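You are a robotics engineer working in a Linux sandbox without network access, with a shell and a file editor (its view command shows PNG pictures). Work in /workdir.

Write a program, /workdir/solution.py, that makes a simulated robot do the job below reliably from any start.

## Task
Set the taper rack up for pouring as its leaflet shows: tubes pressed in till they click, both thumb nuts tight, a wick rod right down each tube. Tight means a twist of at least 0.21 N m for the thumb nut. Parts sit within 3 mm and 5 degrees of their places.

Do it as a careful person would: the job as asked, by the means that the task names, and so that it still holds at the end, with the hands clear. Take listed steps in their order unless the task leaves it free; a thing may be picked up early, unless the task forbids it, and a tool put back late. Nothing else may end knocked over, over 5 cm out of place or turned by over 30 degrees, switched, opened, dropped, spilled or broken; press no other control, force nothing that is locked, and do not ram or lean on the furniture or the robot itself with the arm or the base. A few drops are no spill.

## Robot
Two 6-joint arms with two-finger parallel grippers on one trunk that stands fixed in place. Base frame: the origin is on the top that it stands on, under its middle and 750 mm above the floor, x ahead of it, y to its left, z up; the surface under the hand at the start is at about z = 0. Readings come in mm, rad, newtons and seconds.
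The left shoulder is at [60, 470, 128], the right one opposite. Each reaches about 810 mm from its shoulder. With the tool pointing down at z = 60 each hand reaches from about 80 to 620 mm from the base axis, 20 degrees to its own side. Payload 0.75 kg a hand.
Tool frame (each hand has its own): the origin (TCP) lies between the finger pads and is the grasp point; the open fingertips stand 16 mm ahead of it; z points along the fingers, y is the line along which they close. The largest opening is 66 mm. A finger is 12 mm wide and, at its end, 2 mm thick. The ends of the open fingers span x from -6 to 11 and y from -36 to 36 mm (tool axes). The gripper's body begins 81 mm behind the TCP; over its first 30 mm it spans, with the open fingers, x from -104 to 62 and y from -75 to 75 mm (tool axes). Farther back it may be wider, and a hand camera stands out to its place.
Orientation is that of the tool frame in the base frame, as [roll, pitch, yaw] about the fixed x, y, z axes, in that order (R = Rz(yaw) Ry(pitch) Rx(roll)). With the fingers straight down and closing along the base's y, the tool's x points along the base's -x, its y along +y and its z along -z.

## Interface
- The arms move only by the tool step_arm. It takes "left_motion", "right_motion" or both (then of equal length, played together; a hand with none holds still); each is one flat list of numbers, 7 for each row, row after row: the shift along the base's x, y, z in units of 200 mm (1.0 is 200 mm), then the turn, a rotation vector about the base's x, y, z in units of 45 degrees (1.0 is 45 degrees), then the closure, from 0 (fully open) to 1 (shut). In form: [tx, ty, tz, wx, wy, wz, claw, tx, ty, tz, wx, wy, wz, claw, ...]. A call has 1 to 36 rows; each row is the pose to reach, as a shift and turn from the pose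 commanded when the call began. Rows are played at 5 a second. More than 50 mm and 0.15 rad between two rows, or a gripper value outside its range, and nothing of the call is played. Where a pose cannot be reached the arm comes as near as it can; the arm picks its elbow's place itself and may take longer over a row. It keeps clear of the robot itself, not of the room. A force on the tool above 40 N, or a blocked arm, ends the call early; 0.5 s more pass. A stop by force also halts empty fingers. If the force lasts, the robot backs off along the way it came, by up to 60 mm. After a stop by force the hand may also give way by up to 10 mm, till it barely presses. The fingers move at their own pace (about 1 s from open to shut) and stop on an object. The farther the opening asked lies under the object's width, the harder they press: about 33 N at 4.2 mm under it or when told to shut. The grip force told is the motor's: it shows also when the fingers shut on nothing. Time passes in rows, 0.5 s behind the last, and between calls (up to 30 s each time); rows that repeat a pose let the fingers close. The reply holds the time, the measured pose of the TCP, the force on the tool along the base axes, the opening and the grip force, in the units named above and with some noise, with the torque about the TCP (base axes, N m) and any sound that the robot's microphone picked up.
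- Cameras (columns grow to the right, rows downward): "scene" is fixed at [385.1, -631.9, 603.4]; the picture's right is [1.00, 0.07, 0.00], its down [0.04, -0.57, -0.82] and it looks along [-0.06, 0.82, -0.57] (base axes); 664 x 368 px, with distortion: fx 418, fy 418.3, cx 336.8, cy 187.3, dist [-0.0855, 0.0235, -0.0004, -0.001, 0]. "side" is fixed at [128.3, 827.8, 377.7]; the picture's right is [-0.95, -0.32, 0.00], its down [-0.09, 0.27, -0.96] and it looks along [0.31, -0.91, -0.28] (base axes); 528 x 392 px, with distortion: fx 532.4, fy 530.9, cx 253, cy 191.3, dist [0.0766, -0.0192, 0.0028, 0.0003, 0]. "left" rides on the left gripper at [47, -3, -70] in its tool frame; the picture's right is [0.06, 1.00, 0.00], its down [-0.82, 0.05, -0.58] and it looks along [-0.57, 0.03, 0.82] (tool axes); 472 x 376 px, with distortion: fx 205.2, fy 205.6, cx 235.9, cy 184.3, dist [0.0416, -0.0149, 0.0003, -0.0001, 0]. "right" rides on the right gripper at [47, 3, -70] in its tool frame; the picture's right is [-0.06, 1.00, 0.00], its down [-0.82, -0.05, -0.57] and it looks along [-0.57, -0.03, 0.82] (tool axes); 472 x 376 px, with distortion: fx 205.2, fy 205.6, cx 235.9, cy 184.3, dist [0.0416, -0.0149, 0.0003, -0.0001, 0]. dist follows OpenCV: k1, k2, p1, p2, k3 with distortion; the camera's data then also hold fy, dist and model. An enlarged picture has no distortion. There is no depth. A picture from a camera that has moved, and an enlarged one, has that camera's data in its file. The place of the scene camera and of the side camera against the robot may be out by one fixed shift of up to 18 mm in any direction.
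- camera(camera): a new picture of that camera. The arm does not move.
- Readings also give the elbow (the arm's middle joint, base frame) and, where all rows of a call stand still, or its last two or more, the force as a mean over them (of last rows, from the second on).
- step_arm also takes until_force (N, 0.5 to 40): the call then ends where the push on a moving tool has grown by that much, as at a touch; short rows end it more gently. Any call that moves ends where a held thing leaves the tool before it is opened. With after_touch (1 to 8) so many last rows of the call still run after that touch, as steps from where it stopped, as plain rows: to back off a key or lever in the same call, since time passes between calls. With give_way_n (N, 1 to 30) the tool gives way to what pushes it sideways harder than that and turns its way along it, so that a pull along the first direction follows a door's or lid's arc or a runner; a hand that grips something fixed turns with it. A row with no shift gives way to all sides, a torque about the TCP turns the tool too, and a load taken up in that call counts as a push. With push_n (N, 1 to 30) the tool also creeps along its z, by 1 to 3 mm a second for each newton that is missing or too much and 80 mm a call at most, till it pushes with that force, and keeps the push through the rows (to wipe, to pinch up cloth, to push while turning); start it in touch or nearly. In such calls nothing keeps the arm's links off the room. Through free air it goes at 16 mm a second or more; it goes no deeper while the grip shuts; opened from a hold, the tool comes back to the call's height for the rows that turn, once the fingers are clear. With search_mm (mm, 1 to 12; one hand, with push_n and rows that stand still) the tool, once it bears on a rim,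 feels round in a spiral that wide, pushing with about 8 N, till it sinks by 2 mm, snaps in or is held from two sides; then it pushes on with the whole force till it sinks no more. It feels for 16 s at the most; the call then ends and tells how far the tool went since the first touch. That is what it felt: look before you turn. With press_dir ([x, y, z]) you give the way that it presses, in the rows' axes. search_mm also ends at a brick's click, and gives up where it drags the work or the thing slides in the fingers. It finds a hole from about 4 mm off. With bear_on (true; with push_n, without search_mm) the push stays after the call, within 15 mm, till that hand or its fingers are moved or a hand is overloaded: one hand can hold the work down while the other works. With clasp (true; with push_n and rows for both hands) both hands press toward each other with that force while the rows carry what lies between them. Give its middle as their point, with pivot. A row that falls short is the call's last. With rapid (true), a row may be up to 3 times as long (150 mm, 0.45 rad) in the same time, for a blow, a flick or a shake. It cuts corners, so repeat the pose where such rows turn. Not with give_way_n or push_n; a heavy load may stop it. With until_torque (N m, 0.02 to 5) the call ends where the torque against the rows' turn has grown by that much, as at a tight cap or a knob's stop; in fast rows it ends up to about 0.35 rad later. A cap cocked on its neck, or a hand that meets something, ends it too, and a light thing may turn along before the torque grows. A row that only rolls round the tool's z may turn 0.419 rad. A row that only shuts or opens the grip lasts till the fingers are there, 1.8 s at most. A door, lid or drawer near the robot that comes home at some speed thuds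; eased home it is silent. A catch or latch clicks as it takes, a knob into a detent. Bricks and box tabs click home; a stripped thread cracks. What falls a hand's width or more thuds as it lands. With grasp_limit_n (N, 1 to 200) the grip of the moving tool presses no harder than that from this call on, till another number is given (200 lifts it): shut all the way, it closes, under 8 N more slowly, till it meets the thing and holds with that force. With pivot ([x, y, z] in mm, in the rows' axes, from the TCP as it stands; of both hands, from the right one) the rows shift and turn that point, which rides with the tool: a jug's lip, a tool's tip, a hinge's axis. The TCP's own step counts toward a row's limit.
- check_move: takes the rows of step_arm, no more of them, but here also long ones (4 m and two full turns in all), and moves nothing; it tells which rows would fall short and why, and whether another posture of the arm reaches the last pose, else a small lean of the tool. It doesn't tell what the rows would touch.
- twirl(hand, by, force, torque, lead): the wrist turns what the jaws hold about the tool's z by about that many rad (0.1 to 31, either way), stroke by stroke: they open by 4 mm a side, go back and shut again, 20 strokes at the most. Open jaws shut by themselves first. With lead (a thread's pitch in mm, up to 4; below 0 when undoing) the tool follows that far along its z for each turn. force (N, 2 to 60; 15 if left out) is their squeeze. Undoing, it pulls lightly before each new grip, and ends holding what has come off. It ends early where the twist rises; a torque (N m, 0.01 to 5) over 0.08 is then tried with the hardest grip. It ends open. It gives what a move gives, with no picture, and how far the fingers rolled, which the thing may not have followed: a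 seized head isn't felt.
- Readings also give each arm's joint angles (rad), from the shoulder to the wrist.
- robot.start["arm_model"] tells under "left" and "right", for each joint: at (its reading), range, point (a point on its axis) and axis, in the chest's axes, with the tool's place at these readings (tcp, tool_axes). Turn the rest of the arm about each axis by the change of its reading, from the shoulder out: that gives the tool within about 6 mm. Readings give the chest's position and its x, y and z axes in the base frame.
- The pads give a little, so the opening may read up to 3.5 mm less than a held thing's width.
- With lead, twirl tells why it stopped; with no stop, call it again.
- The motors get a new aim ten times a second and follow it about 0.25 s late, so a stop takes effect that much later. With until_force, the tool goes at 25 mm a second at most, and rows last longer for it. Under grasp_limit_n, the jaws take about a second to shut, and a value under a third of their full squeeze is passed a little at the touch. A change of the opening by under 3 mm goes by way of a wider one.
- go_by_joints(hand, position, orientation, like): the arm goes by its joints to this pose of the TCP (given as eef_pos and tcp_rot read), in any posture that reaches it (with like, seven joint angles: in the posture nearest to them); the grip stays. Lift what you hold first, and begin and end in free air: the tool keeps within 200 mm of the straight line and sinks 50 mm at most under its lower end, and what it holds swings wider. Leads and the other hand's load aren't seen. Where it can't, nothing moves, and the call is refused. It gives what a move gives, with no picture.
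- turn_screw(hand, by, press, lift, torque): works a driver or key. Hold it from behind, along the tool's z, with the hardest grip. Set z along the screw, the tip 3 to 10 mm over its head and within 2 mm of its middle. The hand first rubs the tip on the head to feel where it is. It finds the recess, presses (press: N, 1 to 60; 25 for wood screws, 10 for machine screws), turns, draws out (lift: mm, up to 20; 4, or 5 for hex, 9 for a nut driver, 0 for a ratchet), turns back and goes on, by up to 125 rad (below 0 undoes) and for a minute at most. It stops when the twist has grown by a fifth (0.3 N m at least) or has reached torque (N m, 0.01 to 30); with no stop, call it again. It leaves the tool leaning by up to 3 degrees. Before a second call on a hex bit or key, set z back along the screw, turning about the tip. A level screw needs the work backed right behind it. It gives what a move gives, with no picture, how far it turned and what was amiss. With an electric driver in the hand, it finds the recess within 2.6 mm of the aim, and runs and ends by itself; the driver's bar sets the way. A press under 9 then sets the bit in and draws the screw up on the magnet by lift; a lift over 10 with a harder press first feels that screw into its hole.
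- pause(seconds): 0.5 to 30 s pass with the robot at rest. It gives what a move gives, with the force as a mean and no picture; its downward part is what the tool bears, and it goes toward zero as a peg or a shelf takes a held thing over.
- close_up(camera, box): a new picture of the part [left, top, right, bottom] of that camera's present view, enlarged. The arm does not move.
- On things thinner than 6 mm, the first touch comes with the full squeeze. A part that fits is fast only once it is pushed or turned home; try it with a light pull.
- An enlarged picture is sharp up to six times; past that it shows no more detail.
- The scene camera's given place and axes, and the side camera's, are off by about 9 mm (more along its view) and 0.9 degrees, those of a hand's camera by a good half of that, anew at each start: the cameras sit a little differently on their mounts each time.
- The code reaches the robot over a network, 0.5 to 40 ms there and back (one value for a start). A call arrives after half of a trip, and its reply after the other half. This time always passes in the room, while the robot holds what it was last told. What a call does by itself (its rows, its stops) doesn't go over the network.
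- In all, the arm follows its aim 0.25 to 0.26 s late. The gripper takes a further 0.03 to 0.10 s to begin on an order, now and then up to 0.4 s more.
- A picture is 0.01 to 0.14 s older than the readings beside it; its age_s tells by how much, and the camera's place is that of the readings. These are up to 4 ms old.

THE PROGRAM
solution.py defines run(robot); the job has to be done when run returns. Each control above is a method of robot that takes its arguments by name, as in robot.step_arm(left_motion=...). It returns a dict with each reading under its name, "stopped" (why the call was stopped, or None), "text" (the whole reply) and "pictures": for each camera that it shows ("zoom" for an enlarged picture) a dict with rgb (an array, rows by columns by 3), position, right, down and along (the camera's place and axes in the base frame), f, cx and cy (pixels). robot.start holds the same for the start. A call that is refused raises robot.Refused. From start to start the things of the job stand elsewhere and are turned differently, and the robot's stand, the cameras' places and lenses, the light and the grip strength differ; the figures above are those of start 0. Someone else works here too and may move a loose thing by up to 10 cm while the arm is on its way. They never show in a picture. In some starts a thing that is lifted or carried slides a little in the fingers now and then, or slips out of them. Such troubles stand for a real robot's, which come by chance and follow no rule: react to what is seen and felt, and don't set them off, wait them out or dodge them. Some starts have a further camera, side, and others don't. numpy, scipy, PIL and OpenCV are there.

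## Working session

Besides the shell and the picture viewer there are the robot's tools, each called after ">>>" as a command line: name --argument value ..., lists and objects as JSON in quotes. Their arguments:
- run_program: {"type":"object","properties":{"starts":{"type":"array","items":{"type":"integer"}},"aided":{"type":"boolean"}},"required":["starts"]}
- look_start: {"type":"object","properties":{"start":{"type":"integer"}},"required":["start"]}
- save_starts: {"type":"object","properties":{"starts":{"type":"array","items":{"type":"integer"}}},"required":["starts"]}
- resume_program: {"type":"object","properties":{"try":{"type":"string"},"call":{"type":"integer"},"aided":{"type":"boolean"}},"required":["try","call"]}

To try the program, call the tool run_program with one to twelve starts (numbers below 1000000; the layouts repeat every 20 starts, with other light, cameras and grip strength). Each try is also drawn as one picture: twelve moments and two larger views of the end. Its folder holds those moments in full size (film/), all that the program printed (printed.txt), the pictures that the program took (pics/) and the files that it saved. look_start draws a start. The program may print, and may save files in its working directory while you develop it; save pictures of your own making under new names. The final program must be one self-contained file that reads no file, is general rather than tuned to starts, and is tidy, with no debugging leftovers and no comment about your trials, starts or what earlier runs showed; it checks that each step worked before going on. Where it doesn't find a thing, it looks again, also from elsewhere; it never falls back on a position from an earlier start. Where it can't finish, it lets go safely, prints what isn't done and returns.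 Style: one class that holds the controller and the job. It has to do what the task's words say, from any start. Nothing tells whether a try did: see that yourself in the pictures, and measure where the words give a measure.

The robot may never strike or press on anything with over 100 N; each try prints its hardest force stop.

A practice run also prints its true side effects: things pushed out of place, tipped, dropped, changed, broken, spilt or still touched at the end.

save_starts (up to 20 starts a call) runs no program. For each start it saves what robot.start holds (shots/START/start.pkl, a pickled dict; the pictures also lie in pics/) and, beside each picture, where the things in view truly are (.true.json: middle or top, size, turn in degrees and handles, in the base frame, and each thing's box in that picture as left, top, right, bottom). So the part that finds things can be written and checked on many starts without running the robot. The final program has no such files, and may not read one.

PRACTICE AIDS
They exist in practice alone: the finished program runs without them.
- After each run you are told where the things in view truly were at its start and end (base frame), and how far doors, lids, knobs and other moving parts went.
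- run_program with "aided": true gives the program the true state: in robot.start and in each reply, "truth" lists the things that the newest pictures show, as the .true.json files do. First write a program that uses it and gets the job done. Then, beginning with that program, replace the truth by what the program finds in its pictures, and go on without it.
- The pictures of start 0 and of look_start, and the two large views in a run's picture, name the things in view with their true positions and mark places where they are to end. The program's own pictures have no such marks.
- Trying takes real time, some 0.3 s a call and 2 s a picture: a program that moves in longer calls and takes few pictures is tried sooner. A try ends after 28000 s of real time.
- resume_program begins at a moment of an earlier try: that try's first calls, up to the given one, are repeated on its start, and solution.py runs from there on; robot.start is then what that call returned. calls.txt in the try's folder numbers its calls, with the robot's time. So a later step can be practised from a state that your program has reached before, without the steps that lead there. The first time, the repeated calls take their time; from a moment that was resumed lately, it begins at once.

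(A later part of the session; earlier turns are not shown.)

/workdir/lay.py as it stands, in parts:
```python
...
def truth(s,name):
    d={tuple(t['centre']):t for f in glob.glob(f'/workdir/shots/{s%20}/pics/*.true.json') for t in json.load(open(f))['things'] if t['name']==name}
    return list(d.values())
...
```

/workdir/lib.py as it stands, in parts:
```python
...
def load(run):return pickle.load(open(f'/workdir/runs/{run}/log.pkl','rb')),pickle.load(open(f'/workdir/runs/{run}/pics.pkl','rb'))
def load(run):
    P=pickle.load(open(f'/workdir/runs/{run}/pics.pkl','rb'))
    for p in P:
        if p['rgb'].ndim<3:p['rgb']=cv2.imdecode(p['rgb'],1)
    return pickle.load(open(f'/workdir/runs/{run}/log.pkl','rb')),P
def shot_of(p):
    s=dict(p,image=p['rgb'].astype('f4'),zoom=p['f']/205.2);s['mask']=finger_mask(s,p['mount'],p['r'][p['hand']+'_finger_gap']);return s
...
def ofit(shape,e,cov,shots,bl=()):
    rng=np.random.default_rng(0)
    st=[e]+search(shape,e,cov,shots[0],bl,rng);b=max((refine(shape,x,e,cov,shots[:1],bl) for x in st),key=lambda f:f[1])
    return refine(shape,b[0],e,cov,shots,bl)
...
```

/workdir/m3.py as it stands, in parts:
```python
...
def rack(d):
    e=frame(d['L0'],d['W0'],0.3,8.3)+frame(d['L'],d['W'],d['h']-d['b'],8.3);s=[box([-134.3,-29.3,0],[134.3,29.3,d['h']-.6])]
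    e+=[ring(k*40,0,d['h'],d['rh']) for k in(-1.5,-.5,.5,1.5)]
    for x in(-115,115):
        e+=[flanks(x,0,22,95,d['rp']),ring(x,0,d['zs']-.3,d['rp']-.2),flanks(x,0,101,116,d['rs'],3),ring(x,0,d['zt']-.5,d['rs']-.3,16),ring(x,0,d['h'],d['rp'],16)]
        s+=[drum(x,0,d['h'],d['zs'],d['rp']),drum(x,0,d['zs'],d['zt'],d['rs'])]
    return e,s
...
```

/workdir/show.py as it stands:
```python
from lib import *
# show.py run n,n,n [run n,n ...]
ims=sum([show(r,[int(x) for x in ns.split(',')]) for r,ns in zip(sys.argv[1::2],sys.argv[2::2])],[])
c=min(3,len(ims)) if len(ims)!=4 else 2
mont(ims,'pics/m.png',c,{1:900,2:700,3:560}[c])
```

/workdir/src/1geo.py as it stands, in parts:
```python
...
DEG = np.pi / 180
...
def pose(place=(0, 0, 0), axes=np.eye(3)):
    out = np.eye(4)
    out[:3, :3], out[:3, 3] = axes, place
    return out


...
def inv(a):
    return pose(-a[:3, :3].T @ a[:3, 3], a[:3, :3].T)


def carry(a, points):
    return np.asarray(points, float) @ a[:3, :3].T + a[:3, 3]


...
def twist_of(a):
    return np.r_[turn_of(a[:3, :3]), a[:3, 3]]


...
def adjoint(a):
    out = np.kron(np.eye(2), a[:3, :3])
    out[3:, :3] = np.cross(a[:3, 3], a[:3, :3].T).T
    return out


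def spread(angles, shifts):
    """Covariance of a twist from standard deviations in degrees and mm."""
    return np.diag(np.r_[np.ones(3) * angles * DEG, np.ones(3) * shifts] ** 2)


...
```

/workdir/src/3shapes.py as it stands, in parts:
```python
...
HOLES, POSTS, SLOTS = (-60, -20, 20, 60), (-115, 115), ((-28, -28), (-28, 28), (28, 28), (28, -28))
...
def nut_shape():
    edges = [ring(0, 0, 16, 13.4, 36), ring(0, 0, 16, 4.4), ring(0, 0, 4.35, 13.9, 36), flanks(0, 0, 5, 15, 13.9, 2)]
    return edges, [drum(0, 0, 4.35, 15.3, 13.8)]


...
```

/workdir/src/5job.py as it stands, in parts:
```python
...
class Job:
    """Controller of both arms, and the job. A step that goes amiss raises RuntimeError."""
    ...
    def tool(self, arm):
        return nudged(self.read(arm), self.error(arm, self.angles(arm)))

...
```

```bash
cd /workdir; sed -n '/ends/,$p' runs/016_start3/out.txt | cut -c1-220 | grep -v -e ' shut ' -e 'TRUE rack'
```

```text
#55 t109    ends [-115.64   -0.66   10.38  114.36   -0.33   10.18] F [ 0.   0.  -0.3] M [ 0.12  0.1  -0.05] gap 49.6
#57 t113   lift 45 [-0.1   0.08 -0.01  0.2  -0.46 45.79] gap 61.7 grip 0.0 F [-2.4  2.7 -1.6]
#60 t116 locate left nut True 0.83 [229.81 288.32   7.05] moved [ 0.04  0.    2.44  0.56 -0.25 -0.67]
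#64 t120 locate left nut True 0.79 [230.78 288.42   7.  ] moved [ 0.07  0.   -0.07  1.11  0.02 -0.12]
#67 t126   settle 2 [-0.25 -0.23 -0.47] stretch 280 tilt 0
#69 t129   grasp miss [ 0.39  0.01 -0.2  -0.64 -0.37 -0.84] held [-0.26  0.   20.16]
#70 t132   lift 45 [-0.08  0.23 -0.29 -0.04  0.84 46.45] gap 26.4 grip 29.1 F [ 0.  -0.3 -2.5]
#76 t143 locate left rack True 0.70 [391.72  51.35  92.24] moved [-0.13  0.02 -0.12 -0.57 -5.37  0.83]
#78 t143   load 0.80 [-0.29 -0.85 -0.    0.66 -0.3   0.01] tip [-0.89  0.36 20.15]
#78 t143 tool tilt [ -0.83  -0.65 -57.29]
#81 t150   settle 2 [-0.04 -0.37  0.5 ] stretch 493 tilt 1
#81 t150    settled tcp [-0.74 -0.45 24.66] q [ 764.  305. 1452.  -77. 1370. 2779.] F [ 0.4 -0.5  0.4] M [0.13 0.05 0.  ] gap 26.4
      TRUE thumb nut [389.0, 174.0, 133.0] 41.0 0
#83 t154    step_arm STOP stopped in row 13 (left hand): until_force HEARD None
#83 t154    sunk tcp [-0.99 -0.3  17.81] q [ 766.  311. 1470.  -79. 1347. 2779.] F [ 0.4 -0.4 -0.3] M [-0.05 -0.05  0.  ] gap 26.4
      TRUE thumb nut [389.0, 173.0, 126.0] 41.0 1
#87 t159    stroke 0 tcp [ 0.01  0.92 18.01] q [  766.   312.  1464.   -79.  1361. -2794.] F [-0.6  1.1 -0.6] M [ 0.    0.05 -0.01] gap 26.7
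      TRUE thumb nut [388.0, 175.0, 126.0] 81.0 2
#89 t160    open tcp [-0.67  1.64 18.24] q [  766.   312.  1464.   -77.  1361. -2805.] F [-0.7  0.7 -0.4] M [ 0.02 -0.05 -0.02] gap 37.7
#93 t169    stroke 1 tcp [ 0.48  0.49 16.51] q [  764.   314.  1466.   -79.  1360. -2789.] F [-0.6  0.2  0.2] M [0.13 0.05 0.  ] gap 27.4
      TRUE thumb nut [387.0, 176.0, 120.0] 120.0 0
#95 t170    open tcp [-0.02  0.89 16.57] q [  764.   314.  1466.   -75.  1360. -2798.] F [-1.8  1.9 -0.4] M [-0.02 -0.05  0.  ] gap 38.5
#99 t180    stroke 2 tcp [ 0.29 -0.04 14.88] q [  764.   316.  1471.   -80.  1351. -2793.] F [ 0.4 -0.6 -0.4] M [0.11 0.05 0.04] gap 26.8
      TRUE thumb nut [387.0, 176.0, 119.0] 170.0 0
#101 t181    open tcp [-0.21  0.47 14.83] q [  764.   316.  1471.   -77.  1351. -2801.] F [0.1 0.4 0.3] M [ 0.06 -0.01 -0.02] gap 37.7
#105 t190    stroke 3 tcp [ 0.29  0.16 14.08] q [  764.   316.  1473.   -80.  1351. -2787.] F [-0.5  1.3  0.7] M [0.12 0.05 0.01] gap 27.5
      TRUE thumb nut [387.0, 176.0, 118.0] -150.0 0
#107 t191    open tcp [-0.2   0.57 14.03] q [  764.   316.  1471.   -77.  1351. -2794.] F [-0.8  0.  -1.1] M [-0.01 -0.03 -0.02] gap 37.9
#111 t202    stroke 4 tcp [ 0.08 -0.67 12.78] q [  764.   318.  1477.   -80.  1342. -2782.] F [ 2.6  0.1 -0.3] M [ 0.07 -0.05  0.04] gap 27.0
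      TRUE thumb nut [387.0, 176.0, 117.0] -98.0 0
#113 t203    open tcp [-1.55  0.93 12.69] q [  768.   318.  1477.   -79.  1342. -2787.] F [ 0.3 -0.6 -0.2] M [-0.1  -0.03  0.02] gap 37.7
#117 t212    stroke 5 tcp [ 0.41  0.43 11.98] q [  764.   318.  1478.   -80.  1344. -2782.] F [-0.5  0.2  0.8] M [0.1  0.08 0.04] gap 27.4
      TRUE thumb nut [387.0, 176.0, 116.0] -51.0 0
#119 t213    open tcp [-0.09  0.86 12.03] q [  766.   318.  1478.   -77.  1344. -2798.] F [-0.3  0.   0.6] M [ 0.06 -0.02  0.01] gap 38.6
#123 t222    stroke 6 tcp [ 0.5   0.01 10.78] q [  764.   319.  1480.   -80.  1339. -2789.] F [ 1.2  0.2 -0.6] M [0.13 0.01 0.01] gap 27.0
      TRUE thumb nut [387.0, 176.0, 115.0] -9.0 0
#125 t224    open tcp [ 0.11  0.51 10.82] q [  764.   319.  1480.   -77.  1339. -2801.] F [-0.5  0.3 -0.6] M [-0.04 -0.07 -0.01] gap 37.6
#129 t233    step_arm STOP stopped in row 14 (left hand): the torque grew by the amount asked HEARD None
#129 t233    stroke 7 tcp [ 1.52 -3.48 10.38] q [  759.   319.  1480.   -86.  1332. -2161.] F [ 1.7 -1.2  0.6] M [ 0.   -0.03 -0.04] gap 27.1
      TRUE thumb nut [387.0, 176.0, 114.0] 65.0 0
#131 t234    open tcp [ 0.87 -1.72  9.61] q [  763.   319.  1484.   -84.  1332. -2150.] F [-0.1  0.2  0.7] M [-0.12 -0.07 -0.01] gap 37.7
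#132 t238 CHECKPOINT runleft
#133 t239    hard tcp [-1.18 -0.03 10.79] q [ 763.  330. 1463.  -70. 1358. 2789.] F [ 0.4 -1.9  1.9] M [ 0.09  0.02 -0.05] gap 26.3
#134 t240    tight tcp [-1.28 -0.02 10.79] q [ 763.  330. 1463.  -70. 1358. 2768.] F [ 1.5 -3.2  3.4] M [0.11 0.05 0.12] gap 26.3
#135 t241    tight tcp [-1.28 -0.02 10.69] q [ 763.  330. 1463.  -70. 1358. 2735.] F [ 0.8 -3.1  4.4] M [0.09 0.01 0.18] gap 26.2
#136 t242    tight tcp [-1.37 -0.03 10.69] q [ 763.  330. 1463.  -70. 1356. 2698.] F [ 1.9 -3.3  3. ] M [ 0.11 -0.03  0.23] gap 26.2
#137 t243    tight tcp [-1.27  0.07 10.59] q [ 763.  330. 1464.  -70. 1356. 2665.] F [ 1.3 -2.4  2.5] M [0.11 0.01 0.24] gap 26.2
#138 t244    tight tcp [-1.07  0.06 10.69] q [ 763.  330. 1464.  -70. 1356. 2628.] F [-0.2 -1.   0.7] M [ 0.   -0.22  0.28] gap 26.2
#139 t246    tight tcp [-1.08  0.17 10.69] q [ 763.  330. 1464.  -70. 1358. 2588.] F [-1.   0.5  0.5] M [-0.02 -0.18  0.31] gap 26.3
#140 t247    tight tcp [-0.89  0.15 10.72] q [ 763.  330. 1464.  -68. 1358. 2552.] F [-2.1  0.5 -0.6] M [-0.03 -0.07  0.33] gap 26.3
#141 t248    tight tcp [-1.08  0.16 10.72] q [ 763.  330. 1463.  -68. 1358. 2517.] F [-2.2 -0.3  1. ] M [-0.04 -0.24  0.32] gap 26.3
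#142 t249    tight tcp [-1.39  0.26 10.75] q [ 763.  330. 1463.  -66. 1358. 2471.] F [-1.7 -0.6  0.8] M [ 0.01 -0.19  0.31] gap 26.4
#143 t250    tight tcp [-1.58  0.37 10.75] q [ 763.  330. 1463.  -66. 1358. 2433.] F [ 0.8 -1.8  0.3] M [ 0.01 -0.13  0.32] gap 26.5
#144 t251    tight tcp [-1.75  0.69 10.62] q [ 763.  330. 1461.  -68. 1358. 2395.] F [-0.7 -0.1 -0.1] M [-0.11 -0.07  0.31] gap 26.7
#145 t252    tight tcp [-2.76  0.82 10.75] q [ 764.  332. 1461.  -66. 1358. 2325.] F [ 1.1 -2.3  0.3] M [ 0.02 -0.15  0.06] gap 26.4
#146 t254    tight tcp [-3.04  0.95 10.85] q [ 766.  332. 1461.  -66. 1358. 2304.] F [ 0.5 -4.   0.3] M [-0.11  0.01  0.26] gap 26.5
#147 t255    tight tcp [-3.71  1.48 10.85] q [ 768.  332. 1461.  -66. 1356. 2246.] F [-0.1 -3.2  0.2] M [ 0.   -0.16  0.12] gap 25.9
      TRUE thumb nut [387.0, 176.0, 114.0] 59.0 0
#150 t258   lift 40 [-0.58 -0.49 -0.39  1.68  0.84 46.12] gap 46.1 grip 0.1 F [ 0.3 -0.6 -2.2]
      TRUE thumb nut [387.0, 176.0, 114.0] 59.0 0
#155 t266 locate right nut True 0.81 [189.14 -78.07  -7.7 ] moved [-0.07  0.05 -2.71 -0.2   0.7  -0.71]
#159 t271 locate right nut True 0.77 [189.29 -77.17  -8.99] moved [ 0.05  0.03 -1.3   0.    1.44  1.11]
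#161 t275   settle 1 [-0.24 -0.15  0.63] stretch 433 tilt 0
#163 t279   grasp miss [-0.    0.18  0.39 -1.24 -0.79 -0.82] held [-1.15  0.   20.18]
#164 t281   lift 45 [-0.31 -0.11  0.06  1.12  1.01 46.5 ] gap 26.3 grip 28.7 F [ 0.3 -0.2 -3.6]
#170 t291 locate right rack True 0.74 [392.31  55.71  92.31] moved [-0.29 -0.44  0.27  5.13  0.89  3.54]
#172 t291   load 0.79 [0.54 0.33 0.   0.1  0.61 2.13] tip [-1.76 -0.   18.04]
#172 t291 tool tilt [  0.47  -0.38 -57.29]
#179 t308   settle 6 [-0.02  0.13 -1.35] stretch 571 tilt 1
#179 t308    settled tcp [ 0.82 -1.48 20.7 ] q [  871.   663.   860.    40.  1609. -2710.] F [ 4.2  4.4 -0.8] M [-0.04 -0.04 -0.02] gap 26.3
      TRUE thumb nut [387.0, 176.0, 114.0] 59.0 0
      TRUE thumb nut [397.0, -54.0, 131.0] -107.0 0
#181 t312    sunk tcp [ 0.19 -0.11 14.01] q [  873.   644.   915.    44.  1562. -2712.] F [3.1 4.8 2.7] M [-0.15  0.08 -0.01] gap 26.3
      TRUE thumb nut [387.0, 176.0, 114.0] 59.0 0
      TRUE thumb nut [395.0, -54.0, 124.0] -107.0 1
#185 t314    stroke 0 tcp [ 0.16  0.42 11.37] q [  871.   642.   929.    49.  1552. -2635.] F [ 0.4  1.  -4. ] M [ 0.   -0.11  0.07] gap 26.8
      TRUE thumb nut [387.0, 176.0, 114.0] 59.0 0
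      TRUE thumb nut [395.0, -54.0, 122.0] -112.0 0
#187 t316    open tcp [-0.56 -0.15 11.87] q [  869.   642.   927.    49.  1553. -2634.] F [-0.2 -0.5 -0.6] M [ 0.   -0.07  0.  ] gap 37.9
#191 t320    stroke 1 tcp [ 0.29  0.49 12.43] q [  874.   641.   927.    42.  1552. -3058.] F [1.8 2.3 1. ] M [-0.01  0.15  0.03] gap 27.3
      TRUE thumb nut [387.0, 176.0, 114.0] 59.0 0
      TRUE thumb nut [395.0, -54.0, 122.0] -112.0 0
#193 t321    open tcp [ 0.3   0.49 12.53] q [  874.   641.   927.    42.  1552. -3063.] F [ 0.6  1.5 -0.3] M [-0.07 -0.01 -0.02] gap 38.2
#197 t325    stroke 2 tcp [ 0.8   0.59 10.86] q [  876.   641.   935.    38.  1541. -3063.] F [ 2.   2.  -0.5] M [-0.01  0.    0.  ] gap 27.2
      TRUE thumb nut [387.0, 176.0, 114.0] 59.0 0
      TRUE thumb nut [395.0, -54.0, 122.0] -112.0 0
#199 t326    open tcp [ 1.63  1.15 10.76] q [  878.   639.   935.    38.  1541. -3061.] F [ 1.1  0.6 -0.7] M [-0.01  0.03 -0.01] gap 37.8
#203 t330    stroke 3 tcp [ 0.91  0.26 11.61] q [  878.   639.   934.    33.  1543. -3063.] F [-0.4 -2.6  0. ] M [ 0.14 -0.05  0.02] gap 26.9
      TRUE thumb nut [387.0, 176.0, 114.0] 59.0 0
      TRUE thumb nut [395.0, -54.0, 121.0] -113.0 0
#205 t332    open tcp [ 3.52  2.56 11.3 ] q [  885.   639.   935.    33.  1539. -3063.] F [2.7 4.6 0.8] M [-0.09  0.05  0.05] gap 38.0
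#209 t336    stroke 4 tcp [ 1.13  0.24 11.29] q [  881.   637.   939.    23.  1538. -3060.] F [3.6 1.9 2.3] M [-0.11  0.12  0.02] gap 27.0
      TRUE thumb nut [387.0, 176.0, 114.0] 59.0 0
      TRUE thumb nut [395.0, -54.0, 121.0] -113.0 0
#211 t337    open tcp [ 4.12  4.41 11.99] q [  892.   637.   937.    23.  1541. -3056.] F [ 0.9 -0.5 -0.5] M [ 0.03 -0.02 -0.02] gap 38.1
#215 t341    stroke 5 tcp [ 1.34  0.12 11.64] q [  883.   637.   939.    17.  1536. -3061.] F [ 1.6  0.  -0.2] M [0.09 0.05 0.07] gap 26.9
      TRUE thumb nut [387.0, 176.0, 114.0] 59.0 0
      TRUE thumb nut [395.0, -54.0, 121.0] -113.0 0
#217 t342    open tcp [ 4.82  3.87 11.74] q [  894.   635.   939.    17.  1536. -3061.] F [ 0.5 -1.9 -1.3] M [ 0.06 -0.04 -0.02] gap 37.9
#221 t346    stroke 6 tcp [ 1.26  0.01 12.  ] q [  887.   635.   939.    10.  1536. -3061.] F [ 2.7  0.  -0.4] M [-0.1  -0.05  0.  ] gap 26.7
      TRUE thumb nut [387.0, 176.0, 114.0] 59.0 0
      TRUE thumb nut [395.0, -54.0, 121.0] -113.0 0
#223 t347    open tcp [ 4.75  4.06 11.9 ] q [  897.   635.   939.    10.  1536. -3061.] F [ 2.   0.2 -0.7] M [-0.05  0.05  0.  ] gap 38.2
#227 t352    stroke 7 tcp [ 1.17  0.22 10.63] q [  887.   635.   944.     7.  1532. -3060.] F [ 2.8  0.5 -0.4] M [-0.07  0.    0.01] gap 26.7
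      TRUE thumb nut [387.0, 176.0, 114.0] 59.0 0
      TRUE thumb nut [395.0, -54.0, 121.0] -113.0 0
#229 t353    open tcp [ 4.45  4.18 10.72] q [  897.   635.   944.     7.  1532. -3058.] F [ 2.9  0.6 -0.2] M [-0.04  0.05  0.04] gap 38.2
#233 t357    stroke 8 tcp [ 1.2   0.51 10.68] q [  890.   635.   944.     0.  1531. -3060.] F [4.  0.2 1.7] M [-0.18  0.07  0.02] gap 26.9
      TRUE thumb nut [387.0, 176.0, 114.0] 59.0 0
      TRUE thumb nut [395.0, -54.0, 121.0] -113.0 0
#235 t358    open tcp [ 4.77  4.66 10.76] q [  899.   635.   946.     3.  1531. -3061.] F [3.1 1.4 1.9] M [-0.11  0.04 -0.02] gap 38.3
#239 t362    stroke 9 tcp [1.19 0.32 8.02] q [  892.   634.   955.    -5.  1520. -3061.] F [ 2.8 -0.9 -0.1] M [0.04 0.   0.03] gap 26.6
      TRUE thumb nut [387.0, 176.0, 114.0] 59.0 0
      TRUE thumb nut [395.0, -54.0, 121.0] -113.0 0
#241 t363    open tcp [4.66 4.27 8.21] q [  902.   634.   955.    -3.  1520. -3061.] F [ 2.1 -0.9 -0.5] M [ 0.01 -0.01  0.01] gap 38.2
#245 t367    stroke 10 tcp [1.11 0.41 8.29] q [  895.   634.   956.   -12.  1520. -3060.] F [ 5.  -0.7  0.8] M [-0.05  0.04  0.05] gap 26.5
      TRUE thumb nut [387.0, 176.0, 114.0] 59.0 0
      TRUE thumb nut [395.0, -54.0, 121.0] -113.0 0
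#247 t368    open tcp [4.8  4.56 7.78] q [  906.   634.   956.   -12.  1518. -3058.] F [5.  0.6 1.7] M [-0.09  0.07  0.  ] gap 38.1
#248 t369 CHECKPOINT runright
#249 t370    hard tcp [1.21 0.41 8.  ] q [  895.   634.   958.   -14.  1518. -3063.] F [4.6 0.  0.4] M [-0.05  0.03 -0.03] gap 26.2
#250 t372    tight tcp [1.11 0.41 7.9 ] q [  895.   632.   958.   -14.  1518. -3026.] F [4.  0.6 0.4] M [-0.15  0.03  0.02] gap 26.2
#251 t373    tight tcp [1.12 0.41 7.92] q [  895.   632.   958.   -16.  1517. -2988.] F [4.8 0.6 3. ] M [-0.19  0.08  0.03] gap 26.2
#252 t374    tight tcp [1.12 0.31 7.93] q [  897.   632.   960.   -17.  1515. -2944.] F [8.  1.7 5.5] M [-0.16  0.06  0.03] gap 26.2
#253 t375    tight tcp [1.13 0.5  8.03] q [  897.   632.   958.   -17.  1517. -2908.] F [ 1.1 -3.6 -0.3] M [ 0.09 -0.11  0.05] gap 26.2
#254 t376    tight tcp [1.13 0.5  8.04] q [  897.   639.   948.   -19.  1529. -2861.] F [ 1.3 -5.8 -0.2] M [ 0.19 -0.06  0.03] gap 26.2
#255 t377    tight tcp [1.01 0.3  7.92] q [  897.   639.   948.   -17.  1529. -2831.] F [5.7 0.4 2.9] M [-0.19 -0.01  0.04] gap 26.2
#256 t378    tight tcp [1.02 0.29 7.91] q [  897.   642.   939.   -17.  1538. -2789.] F [ 1.2 -5.9  0.1] M [ 0.07 -0.13  0.02] gap 26.2
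#257 t380    tight tcp [1.02 0.29 7.91] q [  897.   642.   939.   -17.  1538. -2752.] F [5.8 0.3 2.1] M [-0.25  0.    0.03] gap 26.2
#258 t381    tight tcp [1.02 0.3  7.91] q [  897.   642.   939.   -17.  1536. -2710.] F [ 5.  -0.3  1.3] M [-0.19 -0.09  0.05] gap 26.2
#259 t382    tight tcp [0.93 0.6  8.  ] q [  897.   644.   937.   -16.  1539. -2674.] F [ 3.6 -3.9  0.3] M [-0.13 -0.06  0.05] gap 26.2
#260 t383    tight tcp [0.91 0.3  7.9 ] q [  895.   648.   932.   -16.  1545. -2630.] F [5.  0.5 1.4] M [-0.21  0.01  0.06] gap 26.2
#261 t384    tight tcp [0.91 0.6  8.08] q [  895.   649.   929.   -14.  1550. -2594.] F [ 1.4 -5.6  0. ] M [ 0.04 -0.18  0.06] gap 26.2
#262 t385    tight tcp [0.81 0.51 7.98] q [  895.   649.   929.   -14.  1550. -2555.] F [ 3.5 -3.1 -0.5] M [-0.22  0.03  0.  ] gap 26.2
#263 t386    tight tcp [0.91 0.3  7.97] q [  895.   654.   918.   -14.  1559. -2512.] F [ 3.1 -3.9 -0.4] M [-0.04 -0.04  0.03] gap 26.2
      TRUE thumb nut [387.0, 176.0, 114.0] 59.0 0
      TRUE thumb nut [394.0, -54.0, 121.0] -145.0 0
#266 t390   lift 40 [-0.57  0.7   0.98 -5.71  7.59 29.02] gap 46.3 grip 0.0 F [-4.1 -5.2 -1.8]
      TRUE thumb nut [387.0, 176.0, 114.0] 59.0 0
      TRUE thumb nut [394.0, -54.0, 121.0] -149.0 0
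#272 t400 locate right rack True 0.80 [394.7   56.42  92.43] moved [ 0.7  -0.03 -0.2   0.14  0.09  0.55]
```

```bash
cd /workdir; export OMP_NUM_THREADS=1 OPENBLAS_NUM_THREADS=1; for s in 17 9; do sed -n '/ends/,$p' runs/016_start$s/out.txt | cut -c1-200 | grep -e settled -e sunk -e 'load ' -e locate -A2 | grep -v -e 'TRUE rack' -e '^--' -e 'settle ' -e 'grasp miss' | head -32; grep tight runs/016_start$s/out.txt | head -14 | sed 's/.*M \[/[/' | awk '{printf "%s ", $(NF-2)}'; grep -m1 'grip' runs/016_start$s/out.txt; done; python3 -c "
from lay import *
print(truth(3,'thumb nut')[0])"; python3 show.py 016_start3 74,75,77,78,82,100
```

```text
#62 t119 locate left nut True 0.84 [153.27 140.62  -9.04] moved [ 0.03 -0.01 -4.57  0.57  0.2  -0.24]
#66 t123 locate left nut True 0.79 [152.93 139.61  -8.35] moved [ 0.19  0.08  0.66 -0.28 -0.91 -1.72]
#77 t145 locate left rack True 0.79 [391.73  68.6   70.94] moved [-0.26  0.06 -0.31 -0.26  2.06  0.35]
#79 t145   load 0.83 [-0.26 -0.39 -0.    0.41 -0.45  0.46] tip [ 0.12  0.19 19.76]
#79 t145 tool tilt [ -0.18  -0.45 -57.29]
#88 t165    settled tcp [-0.78  0.7  24.06] q [ 677.  389. 1314.    7. 1407. 2728.] F [ 1.4 -1.5  0.6] M [0.02 0.06 0.03] gap 27.0
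      TRUE thumb nut [429.0, 174.0, 133.0] 144.0 1
#90 t169    sunk tcp [ 1.13  0.47 13.18] q [ 674.  398. 1340.    3. 1379. 2728.] F [-1.3  0.3 -0.9] M [-0.07 -0.03  0.01] gap 27.0
      TRUE thumb nut [430.0, 176.0, 122.0] 144.0 0
#158 t271 locate right nut True 0.83 [135.21 -61.04  -9.12] moved [-0.08  0.01 -4.38  0.17  0.6  -0.34]
#162 t275 locate right nut True 0.72 [134.16 -59.73  -8.43] moved [-0.12  0.03  0.7  -1.37  1.17 -0.72]
#174 t297 locate right rack True 0.74 [394.74  70.64  71.61] moved [-0.08 -0.24  0.45  3.02 -2.65  2.26]
#176 t297   load 0.79 [ 0.39 -0.26  0.    0.21  0.75  1.73] tip [-1.98 -0.18 19.25]
#176 t297 tool tilt [  0.27  -0.47 -57.29]
#178 t303    settled tcp [ 1.34 -1.57 23.57] q [  970.   630.   922.   -47.  1606. -2744.] F [ 4.   4.9 -0.6] M [-0.08  0.02 -0.01] gap 27.1
      TRUE thumb nut [430.0, 176.0, 114.0] 124.0 0
#180 t307    sunk tcp [ 1.14 -0.82 16.14] q [  970.   620.   965.   -45.  1566. -2740.] F [1.9 4.5 4.4] M [-0.14  0.08  0.01] gap 27.1
      TRUE thumb nut [430.0, 176.0, 114.0] 124.0 0
#271 t395 locate right rack True 0.78 [394.27  71.63  71.16] moved [-0.28  0.18 -0.42  0.26 -0.01 -0.25]
0.11] ] 0.22] ] 0.26] 0.31] 0.39] 0.38] 0.43] 0.02] 0.02] 0.03] 0.05] 0.05] #43 t82   lift 45 [ 0.39 -0.15  0.09 -1.17  0.47 43.52] gap 49.8 grip 29.0 F [ 0.7 -0.5 -3.8]
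#62 t117 locate left nut True 0.79 [167.24 320.35   8.34] moved [ 0.06  0.04  3.99 -0.36 -0.29 -0.05]
#66 t122 locate left nut True 0.77 [169.45 317.74   7.41] moved [ 0.17  0.07 -1.    1.18 -1.49 -1.96]
#78 t144 locate left rack True 0.71 [315.11  37.63  21.07] moved [-0.21  0.6   0.31 -3.03 -3.55 -0.23]
#80 t144   load 0.80 [ 0.26 -0.53  0.    1.02 -1.35  0.34] tip [-1.92  0.26 20.36]
#80 t144 tool tilt [  0.58  -0.46 -57.29]
#88 t163    settled tcp [-1.5  -1.77 25.93] q [1285.  497. 1145.  -68. 1492. 2761.] F [-0.9  0.6  0. ] M [-0.07  0.    0.  ] gap 26.3
      TRUE thumb nut [208.0, -1.0, 134.0] -108.0 0
#90 t167    sunk tcp [ 0.38 -0.68 13.25] q [1281.  503. 1180.  -68. 1459. 2763.] F [-0.5  2.5 -2.6] M [-0.12 -0.11 -0.03] gap 26.3
      TRUE thumb nut [210.0, 1.0, 122.0] -107.0 0
#157 t271 locate right nut True 0.82 [138.34  56.31   1.3 ] moved [-0.11 -0.07  5.02  3.5  -2.08 -0.26]
#161 t275 locate right nut True 0.75 [138.59  57.08   0.18] moved [-0.18  0.05 -1.1   0.92  1.7  -1.45]
#173 t298 locate right rack True 0.70 [315.7   37.17  20.68] moved [-0.1  -0.05 -0.84  0.68 -1.85  1.17]
#175 t298   load 0.82 [-0.87 -0.29  0.    0.39  0.49  0.6 ] tip [-0.76 -0.31 21.18]
#175 t298 tool tilt [ -0.6   -0.66 -57.29]
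#183 t316    settled tcp [ 1.26  0.29 25.27] q [ 1237.   492.  1150.    68.  1511. -2677.] F [0.7 0.1 1.5] M [-0.03  0.08 -0.03] gap 27.0
      TRUE thumb nut [209.0, 4.0, 114.0] -142.0 0
#185 t318    sunk tcp [ 0.99 -0.45 24.3 ] q [ 1237.   492.  1152.    66.  1511. -2679.] F [-0.3 -2.1 -2. ] M [ 0.07 -0.02  0.  ] gap 27.0
      TRUE thumb nut [209.0, 4.0, 114.0] -142.0 0
#274 t406 locate right rack True 0.83 [316.45  42.11  21.07] moved [-0.23  0.64 -0.37 -0.43  3.87  1.26]
] 0.24] 0.28] 0.28] 0.33] ] 0.23] 0.22] 0.24] 0.27] 0.28] ] 0.32] 0.31] #44 t82   lift 45 [-0.01 -0.17  0.37 -0.45 -0.1  46.1 ] gap 50.1 grip 33.0 F [ 0.5  0.4 -3.3]
{'name': 'thumb nut', 'centre': [228.0, 299.0, 8.0], 'size': [28.0, 28.0, 16.0], 'yaw': -120.0, 'tilt': 0, 'foot_top_z': [0.0, 16.0]}
```

View /workdir/pics/m.png

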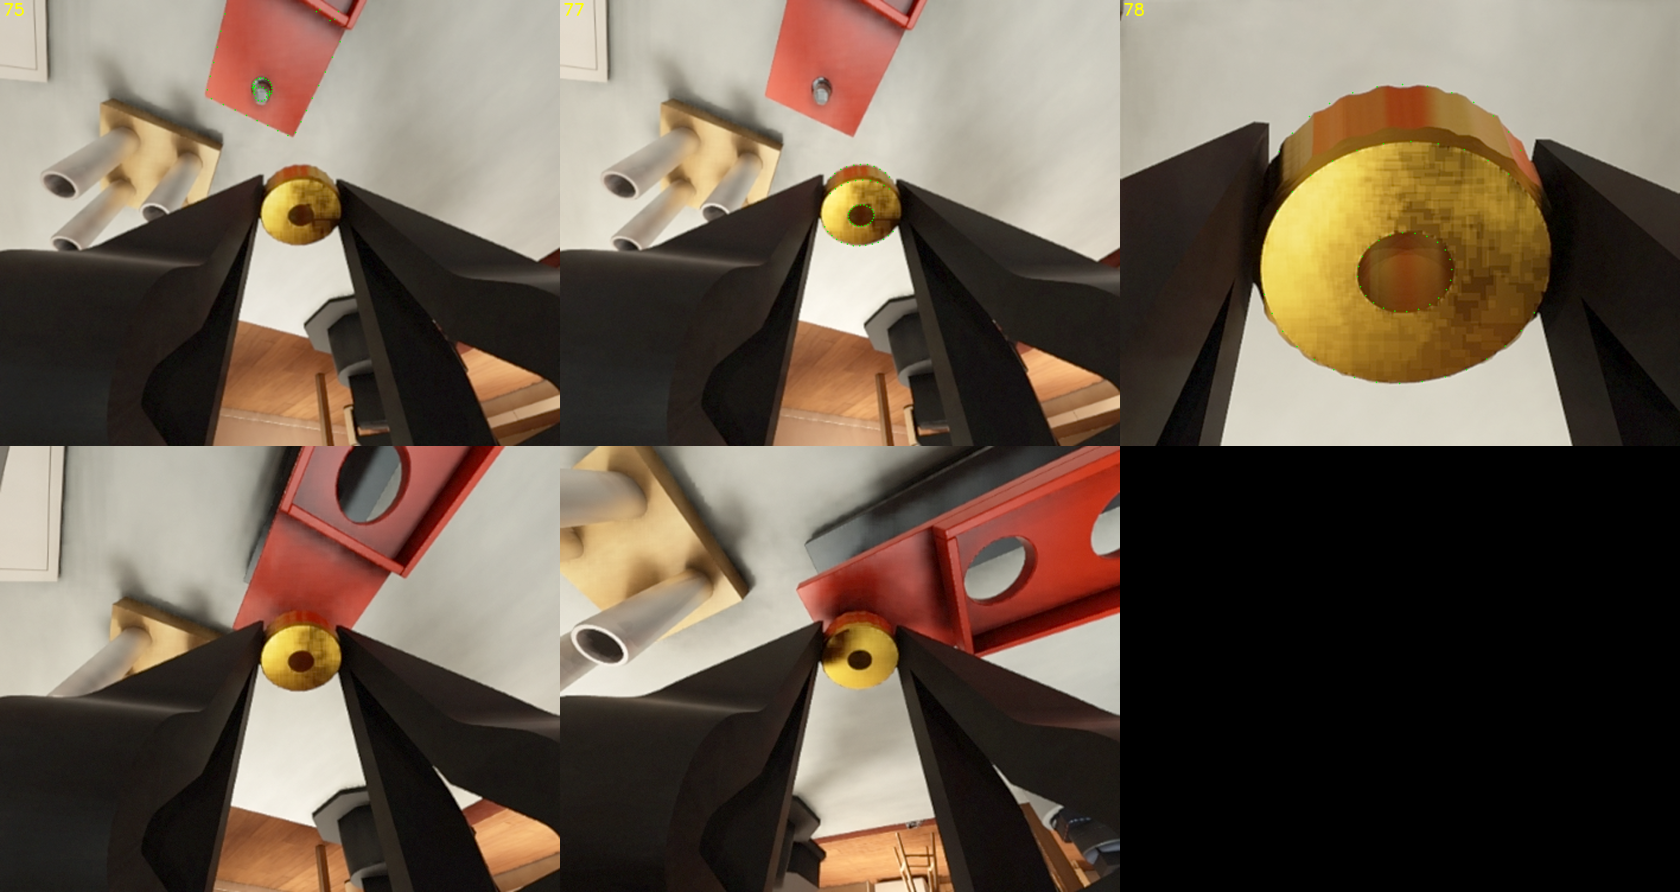

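```bash
cd /workdir; export OMP_NUM_THREADS=1 OPENBLAS_NUM_THREADS=1; cat > t3.py <<'E'
from lay import *
for run,x0 in(('016_start3',0),('016_start17',0),('016_start9',0)):
    L,P=load(run);F=pickle.load(open(f'runs/{run}/fits.pkl','rb'))
    ck=pickle.load(open(f'runs/{run}/ck_runleft.pkl','rb'));j=Job.__new__(Job);j.__dict__.update(ck);a=j.left
    for p in P:
        l=[l for l in L if l['n']==p['n']][0]
        if p['hand']!='left' or 'mount' in p or p['n']>ck['n']:continue
        tr=l['r']['truth'];tn=[t for t in tr if t['name']=='thumb nut' and t['centre'][2]>50]
        if not tn:continue
        j.reading=p['r'];p['mount']=a.mount;sh=shot_of(p);cam=j.tool(a)@a.mount
        R=j.rack.pose;x=min(POSTS,key=lambda x:np.linalg.norm(carry(R,(x,0,0))-tn[0]['centre']))
        z=tn[0]['centre'][2]-8;e=inv(cam)@R@pose((x,0,z))
        sn,s1,_=ofit(nut_shape(),e,spread((1,1,.01),3),[sh])
        A=adjoint(pose((x,0,110)));sr,s2,_=ofit(j.rack.shape,inv(cam)@R,A@spread(1.5,3)@A.T,[sh],[(nut_shape()[1],sn,1.5)])
        st=a.mount@sr@pose((x,0,z));nn=a.mount@sn
        print(run,p['n'],z,'nut in tool',nn[:3,3],'%.2f'%s1,'by rack',st[:3,3],'%.2f'%s2,'diff',nn[:3,3]-st[:3,3],'pred',(a.mount@e)[:3,3],'rack tilt',twist_of(inv(inv(cam)@R)@sr)[:3]/DEG)
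E
python3 t3.py
```

```text
016_start3 82 125.0 nut in tool [-0.84  0.26 20.19] 0.88 by rack [-0.88 -0.42 16.94] 0.77 diff [0.05 0.68 3.24] pred [-1.18  0.17 17.64] rack tilt [ 0.37 -0.02  0.07]
016_start3 84 118.0 nut in tool [-0.49  0.22 19.58] 0.89 by rack [-1.34 -0.56 17.3 ] 0.73 diff [0.85 0.78 2.28] pred [-1.35 -0.02 17.79] rack tilt [ 0.43 -0.15 -0.02]
016_start3 88 118.0 nut in tool [-0.39  0.14 19.6 ] 0.86 by rack [ 1.02 -0.91 17.89] 0.82 diff [-1.41  1.05  1.71] pred [ 0.7  -0.52 18.01] rack tilt [0.4  0.46 0.33]
016_start3 94 112.0 nut in tool [-1.95  0.21 24.38] 0.92 by rack [ 0.66 -0.04 22.45] 0.83 diff [-2.62  0.25  1.94] pred [ 0.55  0.08 22.51] rack tilt [0.41 0.44 0.28]
016_start3 100 111.0 nut in tool [-2.47  0.28 23.71] 0.90 by rack [ 0.14 -0.02 21.7 ] 0.83 diff [-2.62  0.3   2.01] pred [-0.1   0.19 21.88] rack tilt [0.33 0.42 0.21]
016_start3 106 110.0 nut in tool [-2.15  0.24 23.96] 0.90 by rack [ 0.39 -0.02 21.8 ] 0.83 diff [-2.54  0.26  2.16] pred [ 0.14  0.1  22.09] rack tilt [0.34 0.4  0.32]
016_start3 112 109.0 nut in tool [-3.27  0.35 23.95] 0.91 by rack [-0.62  0.13 21.6 ] 0.83 diff [-2.65  0.21  2.34] pred [-0.8   0.25 21.77] rack tilt [0.36 0.38 0.29]
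016_start3 118 108.0 nut in tool [-1.9   0.34 24.03] 0.91 by rack [ 0.57  0.02 21.78] 0.83 diff [-2.47  0.32  2.25] pred [ 0.44  0.1  21.98] rack tilt [0.33 0.39 0.27]
016_start3 124 107.0 nut in tool [-2.31  0.26 23.92] 0.90 by rack [ 0.17  0.05 21.48] 0.82 diff [-2.48  0.21  2.44] pred [ 0.05  0.37 21.78] rack tilt [0.29 0.4  0.29]
016_start3 130 106.0 nut in tool [-6.08  0.35 24.73] 0.90 by rack [-3.58  0.84 21.38] 0.82 diff [-2.5  -0.48  3.35] pred [-3.96  0.7  22.34] rack tilt [ 0.29 -0.51  0.15]
016_start17 89 125.0 nut in tool [ 0.11  0.03 19.85] 0.94 by rack [-0.01 -1.55 16.49] 0.82 diff [0.12 1.58 3.37] pred [-0.17 -1.08 17.06] rack tilt [0.03 0.11 0.14]
016_start17 91 114.0 nut in tool [ 0.27  0.04 19.75] 0.93 by rack [ 1.29  0.03 16.58] 0.81 diff [-1.02  0.    3.16] pred [ 1.01  0.52 17.18] rack tilt [0.12 0.09 0.15]
016_start17 95 112.0 nut in tool [ 0.17 -0.03 20.01] 0.92 by rack [ 1.08 -0.07 17.96] 0.82 diff [-0.91  0.04  2.05] pred [ 0.49 -0.03 18.18] rack tilt [-0.09 -0.07  0.3 ]
016_start17 101 111.0 nut in tool [ 1.86  0.01 19.79] 0.93 by rack [ 2.64 -0.08 17.67] 0.83 diff [-0.78  0.1   2.11] pred [ 2.35  0.14 18.1 ] rack tilt [ 0.08 -0.06  0.22]
016_start17 107 110.0 nut in tool [-0.37  0.01 20.06] 0.92 by rack [ 0.62 -0.03 17.93] 0.81 diff [-0.98  0.04  2.13] pred [ 0.35  0.26 18.08] rack tilt [-0.06 -0.04  0.18]
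016_start17 113 109.0 nut in tool [ 1.71 -0.03 19.88] 0.94 by rack [ 2.64 -0.05 17.54] 0.81 diff [-0.92  0.02  2.35] pred [ 2.47 -0.13 18.  ] rack tilt [-0.07 -0.14  0.19]
016_start17 119 108.0 nut in tool [-0.51 -0.08 19.93] 0.89 by rack [ 0.42 -0.06 17.7 ] 0.82 diff [-0.93 -0.02  2.23] pred [ 0.07  0.11 17.87] rack tilt [-0.09  0.05  0.19]
016_start17 125 107.0 nut in tool [ 2.57 -0.01 19.92] 0.94 by rack [ 3.48 -0.05 17.4 ] 0.81 diff [-0.91  0.04  2.52] pred [ 2.87  0.21 17.8 ] rack tilt [ 0.15 -0.03  0.03]
016_start17 131 106.0 nut in tool [-0.87 -0.08 20.3 ] 0.89 by rack [ 0.3  -0.08 17.76] 0.80 diff [-1.17  0.    2.54] pred [-0.09  0.21 17.96] rack tilt [ 0.02 -0.06  0.3 ]
016_start17 137 106.0 nut in tool [ 0.83  0.   19.64] 0.88 by rack [ 2.15 -0.09 16.89] 0.83 diff [-1.33  0.09  2.75] pred [ 1.97  0.47 17.39] rack tilt [-0.04  0.02  0.02]
016_start9 89 126.0 nut in tool [-1.8   0.16 20.47] 0.89 by rack [-2.24 -1.48 17.68] 0.80 diff [0.44 1.65 2.8 ] pred [-2.28 -0.34 17.93] rack tilt [ 0.15 -0.14 -0.28]
016_start9 91 114.0 nut in tool [-1.71  0.24 20.47] 0.92 by rack [-0.24 -0.12 16.91] 0.83 diff [-1.47  0.35  3.56] pred [-0.4   0.84 17.24] rack tilt [ 0.19 -0.09 -0.31]
016_start9 95 112.0 nut in tool [-1.83  0.24 20.82] 0.93 by rack [-0.34 -0.3  18.49] 0.71 diff [-1.49  0.54  2.33] pred [-1.11  0.56 18.35] rack tilt [ 0.02 -0.3  -0.68]
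016_start9 101 111.0 nut in tool [-1.24  0.2  21.63] 0.88 by rack [ 0.32 -0.32 19.12] 0.70 diff [-1.55  0.52  2.51] pred [-0.47  0.17 19.15] rack tilt [ 0.03 -0.35 -0.68]
016_start9 107 110.0 nut in tool [-1.82  0.28 21.78] 0.88 by rack [-0.35 -0.35 19.21] 0.74 diff [-1.47  0.63  2.57] pred [-1.04  0.35 19.35] rack tilt [-0.   -0.31 -0.78]
016_start9 113 109.0 nut in tool [-2.68  0.34 20.7 ] 0.90 by rack [-0.93 -0.32 17.74] 0.74 diff [-1.75  0.66  2.97] pred [-1.24  0.39 17.94] rack tilt [-0.22 -0.17 -0.54]
016_start9 119 108.0 nut in tool [-2.24  0.2  20.77] 0.85 by rack [-0.78 -0.36 18.03] 0.74 diff [-1.46  0.56  2.74] pred [-1.37  0.37 18.07] rack tilt [-0.08 -0.22 -0.71]
016_start9 125 107.0 nut in tool [-0.76  0.27 19.94] 0.86 by rack [ 0.75 -0.37 16.99] 0.73 diff [-1.51  0.64  2.95] pred [ 0.35  0.46 17.35] rack tilt [ 0.02 -0.33 -1.28]
016_start9 131 106.0 nut in tool [-2.6   0.31 20.96] 0.83 by rack [-0.85 -0.26 17.86] 0.76 diff [-1.75  0.58  3.1 ] pred [-1.19  0.59 17.94] rack tilt [-0.1  -0.33 -0.38]
```

```bash
cd /workdir; for s in 17 9; do sed -n '/stroke 6/,/lift 40/p' runs/016_start$s/out.txt | cut -c1-200 | grep -v 'TRUE rack' | sed '/lift 40/q'; done; grep -h 'settle [0-9]' runs/016_start*/out.txt
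```

```text
#130 t237    stroke 6 tcp [ 0.26 -0.02  5.96] q [  677.   407.  1349.     2.  1363. -2780.] F [ 1.  -1.6 -0.2] M [-0.05  0.01  0.14] gap 27.4
      TRUE thumb nut [430.0, 176.0, 114.0] 135.0 0
#132 t238    open tcp [ 0.39 -0.08  5.86] q [  677.   407.  1349.     2.  1363. -2798.] F [-0.1 -1.   0.2] M [0.03 0.06 0.05] gap 37.7
#135 t244    shut tcp [1.35 1.12 5.29] q [ 675.  407. 1351.   -2. 1367. 2796.] F [-2.6  1.2  2. ] M [-0.03  0.03 -0.01] gap 27.0
#136 t245    step_arm STOP stopped in row 3 (left hand): the torque grew by the amount asked HEARD None
#136 t245    stroke 7 tcp [1.73 0.93 5.39] q [ 675.  407. 1351.    0. 1367. 2621.] F [-0.7  0.1 -0.4] M [-0.09 -0.02  0.  ] gap 27.2
      TRUE thumb nut [430.0, 176.0, 114.0] 132.0 0
#138 t246    open tcp [1.73 0.93 5.49] q [ 675.  407. 1351.    0. 1367. 2627.] F [-1.   0.7 -0.5] M [-0.06 -0.04 -0.01] gap 37.9
#139 t246 CHECKPOINT runleft
#140 t248    hard tcp [1.6 1.3 5.4] q [ 677.  407. 1351.   -3. 1368. 2798.] F [-0.7 -0.4 -0.1] M [-0.08  0.06 -0.05] gap 26.8
#141 t249    tight tcp [1.6  1.3  5.41] q [ 677.  407. 1351.   -3. 1370. 2779.] F [-2.   0.2 -0.3] M [-0.04 -0.07  0.11] gap 26.7
#142 t250    tight tcp [1.63 1.21 5.4 ] q [ 677.  407. 1349.   -3. 1370. 2740.] F [-1.6  1.3 -0.1] M [-0.06 -0.03  0.1 ] gap 26.5
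#143 t251    tight tcp [1.73 1.24 5.4 ] q [ 677.  407. 1349.   -3. 1370. 2709.] F [-0.9  0.8  0. ] M [-0.02  0.02  0.22] gap 26.5
#144 t252    tight tcp [1.79 1.06 5.4 ] q [ 675.  407. 1349.   -2. 1370. 2670.] F [-0.1 -1.4  3.2] M [0.12 0.1  0.2 ] gap 26.5
#145 t253    tight tcp [1.8  1.06 5.39] q [ 675.  407. 1349.   -2. 1368. 2632.] F [-0.5  1.1  0.9] M [ 0.06 -0.01  0.26] gap 26.5
#146 t254    tight tcp [1.92 1.   5.39] q [ 675.  407. 1349.   -2. 1368. 2599.] F [-1.4  1.3 -0.8] M [-0.07 -0.12  0.31] gap 26.5
#147 t255    tight tcp [1.95 0.9  5.4 ] q [ 675.  407. 1349.   -2. 1370. 2564.] F [-0.7  0.7 -0.9] M [-0.02 -0.07  0.39] gap 26.5
#148 t257    tight tcp [2.05 0.94 5.5 ] q [ 675.  407. 1349.   -2. 1370. 2529.] F [-0.2  0.3 -0.1] M [ 0.   -0.09  0.38] gap 26.5
#149 t258    tight tcp [1.98 0.81 5.29] q [ 674.  407. 1349.    2. 1368. 2491.] F [-0.5  0.2  0.2] M [-0.04 -0.01  0.43] gap 26.4
      TRUE thumb nut [430.0, 176.0, 114.0] 124.0 0
#152 t261   lift 40 [-0.53 -0.52  0.02  0.93 -0.81 46.59] gap 46.6 grip 0.0 F [ 0.   0.9 -1. ]
#130 t237    stroke 6 tcp [ 0.7  -0.96  5.95] q [ 1279.   510.  1194.   -68.  1443. -2772.] F [ 0.1  2.4 -0.4] M [-0.12 -0.12  0.01] gap 26.8
      TRUE thumb nut [210.0, 1.0, 114.0] -119.0 0
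#132 t238    open tcp [ 0.78 -0.45  6.16] q [ 1279.   510.  1192.   -68.  1445. -2768.] F [-1.1  3.8 -1.6] M [-0.13 -0.05 -0.01] gap 37.9
#133 t241 CHECKPOINT runleft
#134 t242    hard tcp [-0.54 -3.42  4.23] q [1276.  524. 1175.  -52. 1452. 2791.] F [ 1.4 -3.3 -0.2] M [-0.11  0.11 -0.05] gap 26.6
#135 t243    tight tcp [-0.53 -3.43  4.23] q [1276.  524. 1176.  -52. 1450. 2782.] F [ 1.9 -7.   2. ] M [ 0.12 -0.04  0.2 ] gap 26.6
#136 t245    tight tcp [-0.76 -3.45  4.24] q [1276.  522. 1178.  -51. 1449. 2744.] F [ 1.6 -8.2  4.1] M [ 0.17 -0.05  0.24] gap 26.4
#137 t246    tight tcp [-0.84 -3.41  4.24] q [1276.  522. 1178.  -51. 1447. 2712.] F [ 0.8 -5.8  0.5] M [-0.02  0.03  0.28] gap 26.4
#138 t247    tight tcp [-0.98 -3.48  4.26] q [1276.  522. 1178.  -49. 1447. 2676.] F [ 0.1 -4.  -0.2] M [-0.07  0.02  0.28] gap 26.4
#139 t248    tight tcp [-1.2  -2.65  4.27] q [1276.  522. 1178.  -49. 1450. 2639.] F [ 1.1 -3.6  0.4] M [-0.11 -0.18  0.33] gap 26.4
#140 t249    tight tcp [-1.3  -2.61  4.17] q [1276.  522. 1178.  -49. 1450. 2606.] F [-0.3 -6.  -0.1] M [-0.03  0.07  0.4 ] gap 26.4
#141 t250    tight tcp [-1.98 -2.98  4.18] q [1278.  522. 1178.  -47. 1449. 2539.] F [ 0.6 -6.4  0.1] M [ 0.08 -0.04  0.23] gap 25.8
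#142 t251    tight tcp [-2.64 -1.57  4.19] q [1278.  522. 1178.  -47. 1457. 2505.] F [-0.9  0.4 -0.7] M [-0.23 -0.17  0.22] gap 26.0
#143 t253    tight tcp [-2.74 -1.54  4.11] q [1278.  522. 1178.  -45. 1457. 2468.] F [-1.  -1.9  0.5] M [-0.05 -0.22  0.24] gap 26.0
#144 t254    tight tcp [-2.93 -1.47  4.11] q [1278.  522. 1178.  -45. 1459. 2426.] F [-2.3  1.8  0.1] M [-0.16 -0.27  0.27] gap 26.0
#145 t255    tight tcp [-3.11 -1.4   4.12] q [1278.  522. 1176.  -44. 1459. 2395.] F [-1.2  0.5 -0.3] M [-0.21 -0.33  0.28] gap 26.0
#146 t256    tight tcp [-3.2  -1.04  4.12] q [1279.  522. 1176.  -44. 1461. 2353.] F [-2.   1.6 -0.1] M [-0.22 -0.38  0.4 ] gap 26.0
#147 t257    tight tcp [-3.3  -1.01  4.21] q [1279.  524. 1176.  -45. 1463. 2318.] F [-1.9  0.  -0.3] M [-0.28 -0.2   0.32] gap 26.0
#148 t258    tight tcp [-3.58 -0.91  4.12] q [1279.  524. 1176.  -44. 1463. 2274.] F [-1.7  0.8  0.1] M [-0.2  -0.31  0.31] gap 26.0
      TRUE thumb nut [209.0, 4.0, 114.0] -141.0 0
#151 t261   lift 40 [-1.21 -0.53 -0.25  1.5  -2.03 49.97] gap 45.7 grip 0.1 F [ 1.  -0.6 -2.2]
#40 t76   settle 1 [0.14 0.58 1.14] stretch 435 tilt 8
#56 t110   settle 7 [ 0.06  0.27 -1.01  0.6   0.08 -1.12] stretch 552 tilt 8
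#68 t127   settle 1 [-0.85  0.43  0.39] stretch 366 tilt 0
#88 t165   settle 8 [-0.97 -0.89  0.3 ] stretch 515 tilt 1
#165 t282   settle 2 [ 0.4   0.51 -0.2 ] stretch 436 tilt 0
#178 t303   settle 1 [ 0.36 -0.11  0.3 ] stretch 567 tilt 1
#43 t80   settle 1 [-0.26 -0.77  0.53] stretch 414 tilt 8
#54 t106   settle 2 [ 0.44  0.01 -0.47  0.14 -0.01 -0.21] stretch 552 tilt 8
#67 t126   settle 2 [-0.25 -0.23 -0.47] stretch 280 tilt 0
#81 t150   settle 2 [-0.04 -0.37  0.5 ] stretch 493 tilt 1
#161 t275   settle 1 [-0.24 -0.15  0.63] stretch 433 tilt 0
#179 t308   settle 6 [-0.02  0.13 -1.35] stretch 571 tilt 1
#41 t76   settle 1 [ 0.1   0.58 -1.28] stretch 302 tilt 0
#56 t107   settle 6 [ 0.54 -0.03 -1.22  0.62 -0.26 -0.95] stretch 544 tilt 0
#69 t128   settle 2 [ 0.9  -0.04 -0.24] stretch 226 tilt 0
#88 t163   settle 7 [-0.56 -0.29  1.58] stretch 541 tilt 1
#164 t281   settle 2 [ 0.08  0.6  -0.7 ] stretch 548 tilt 0
#183 t316   settle 7 [0.27 0.1  0.09] stretch 538 tilt 1
```

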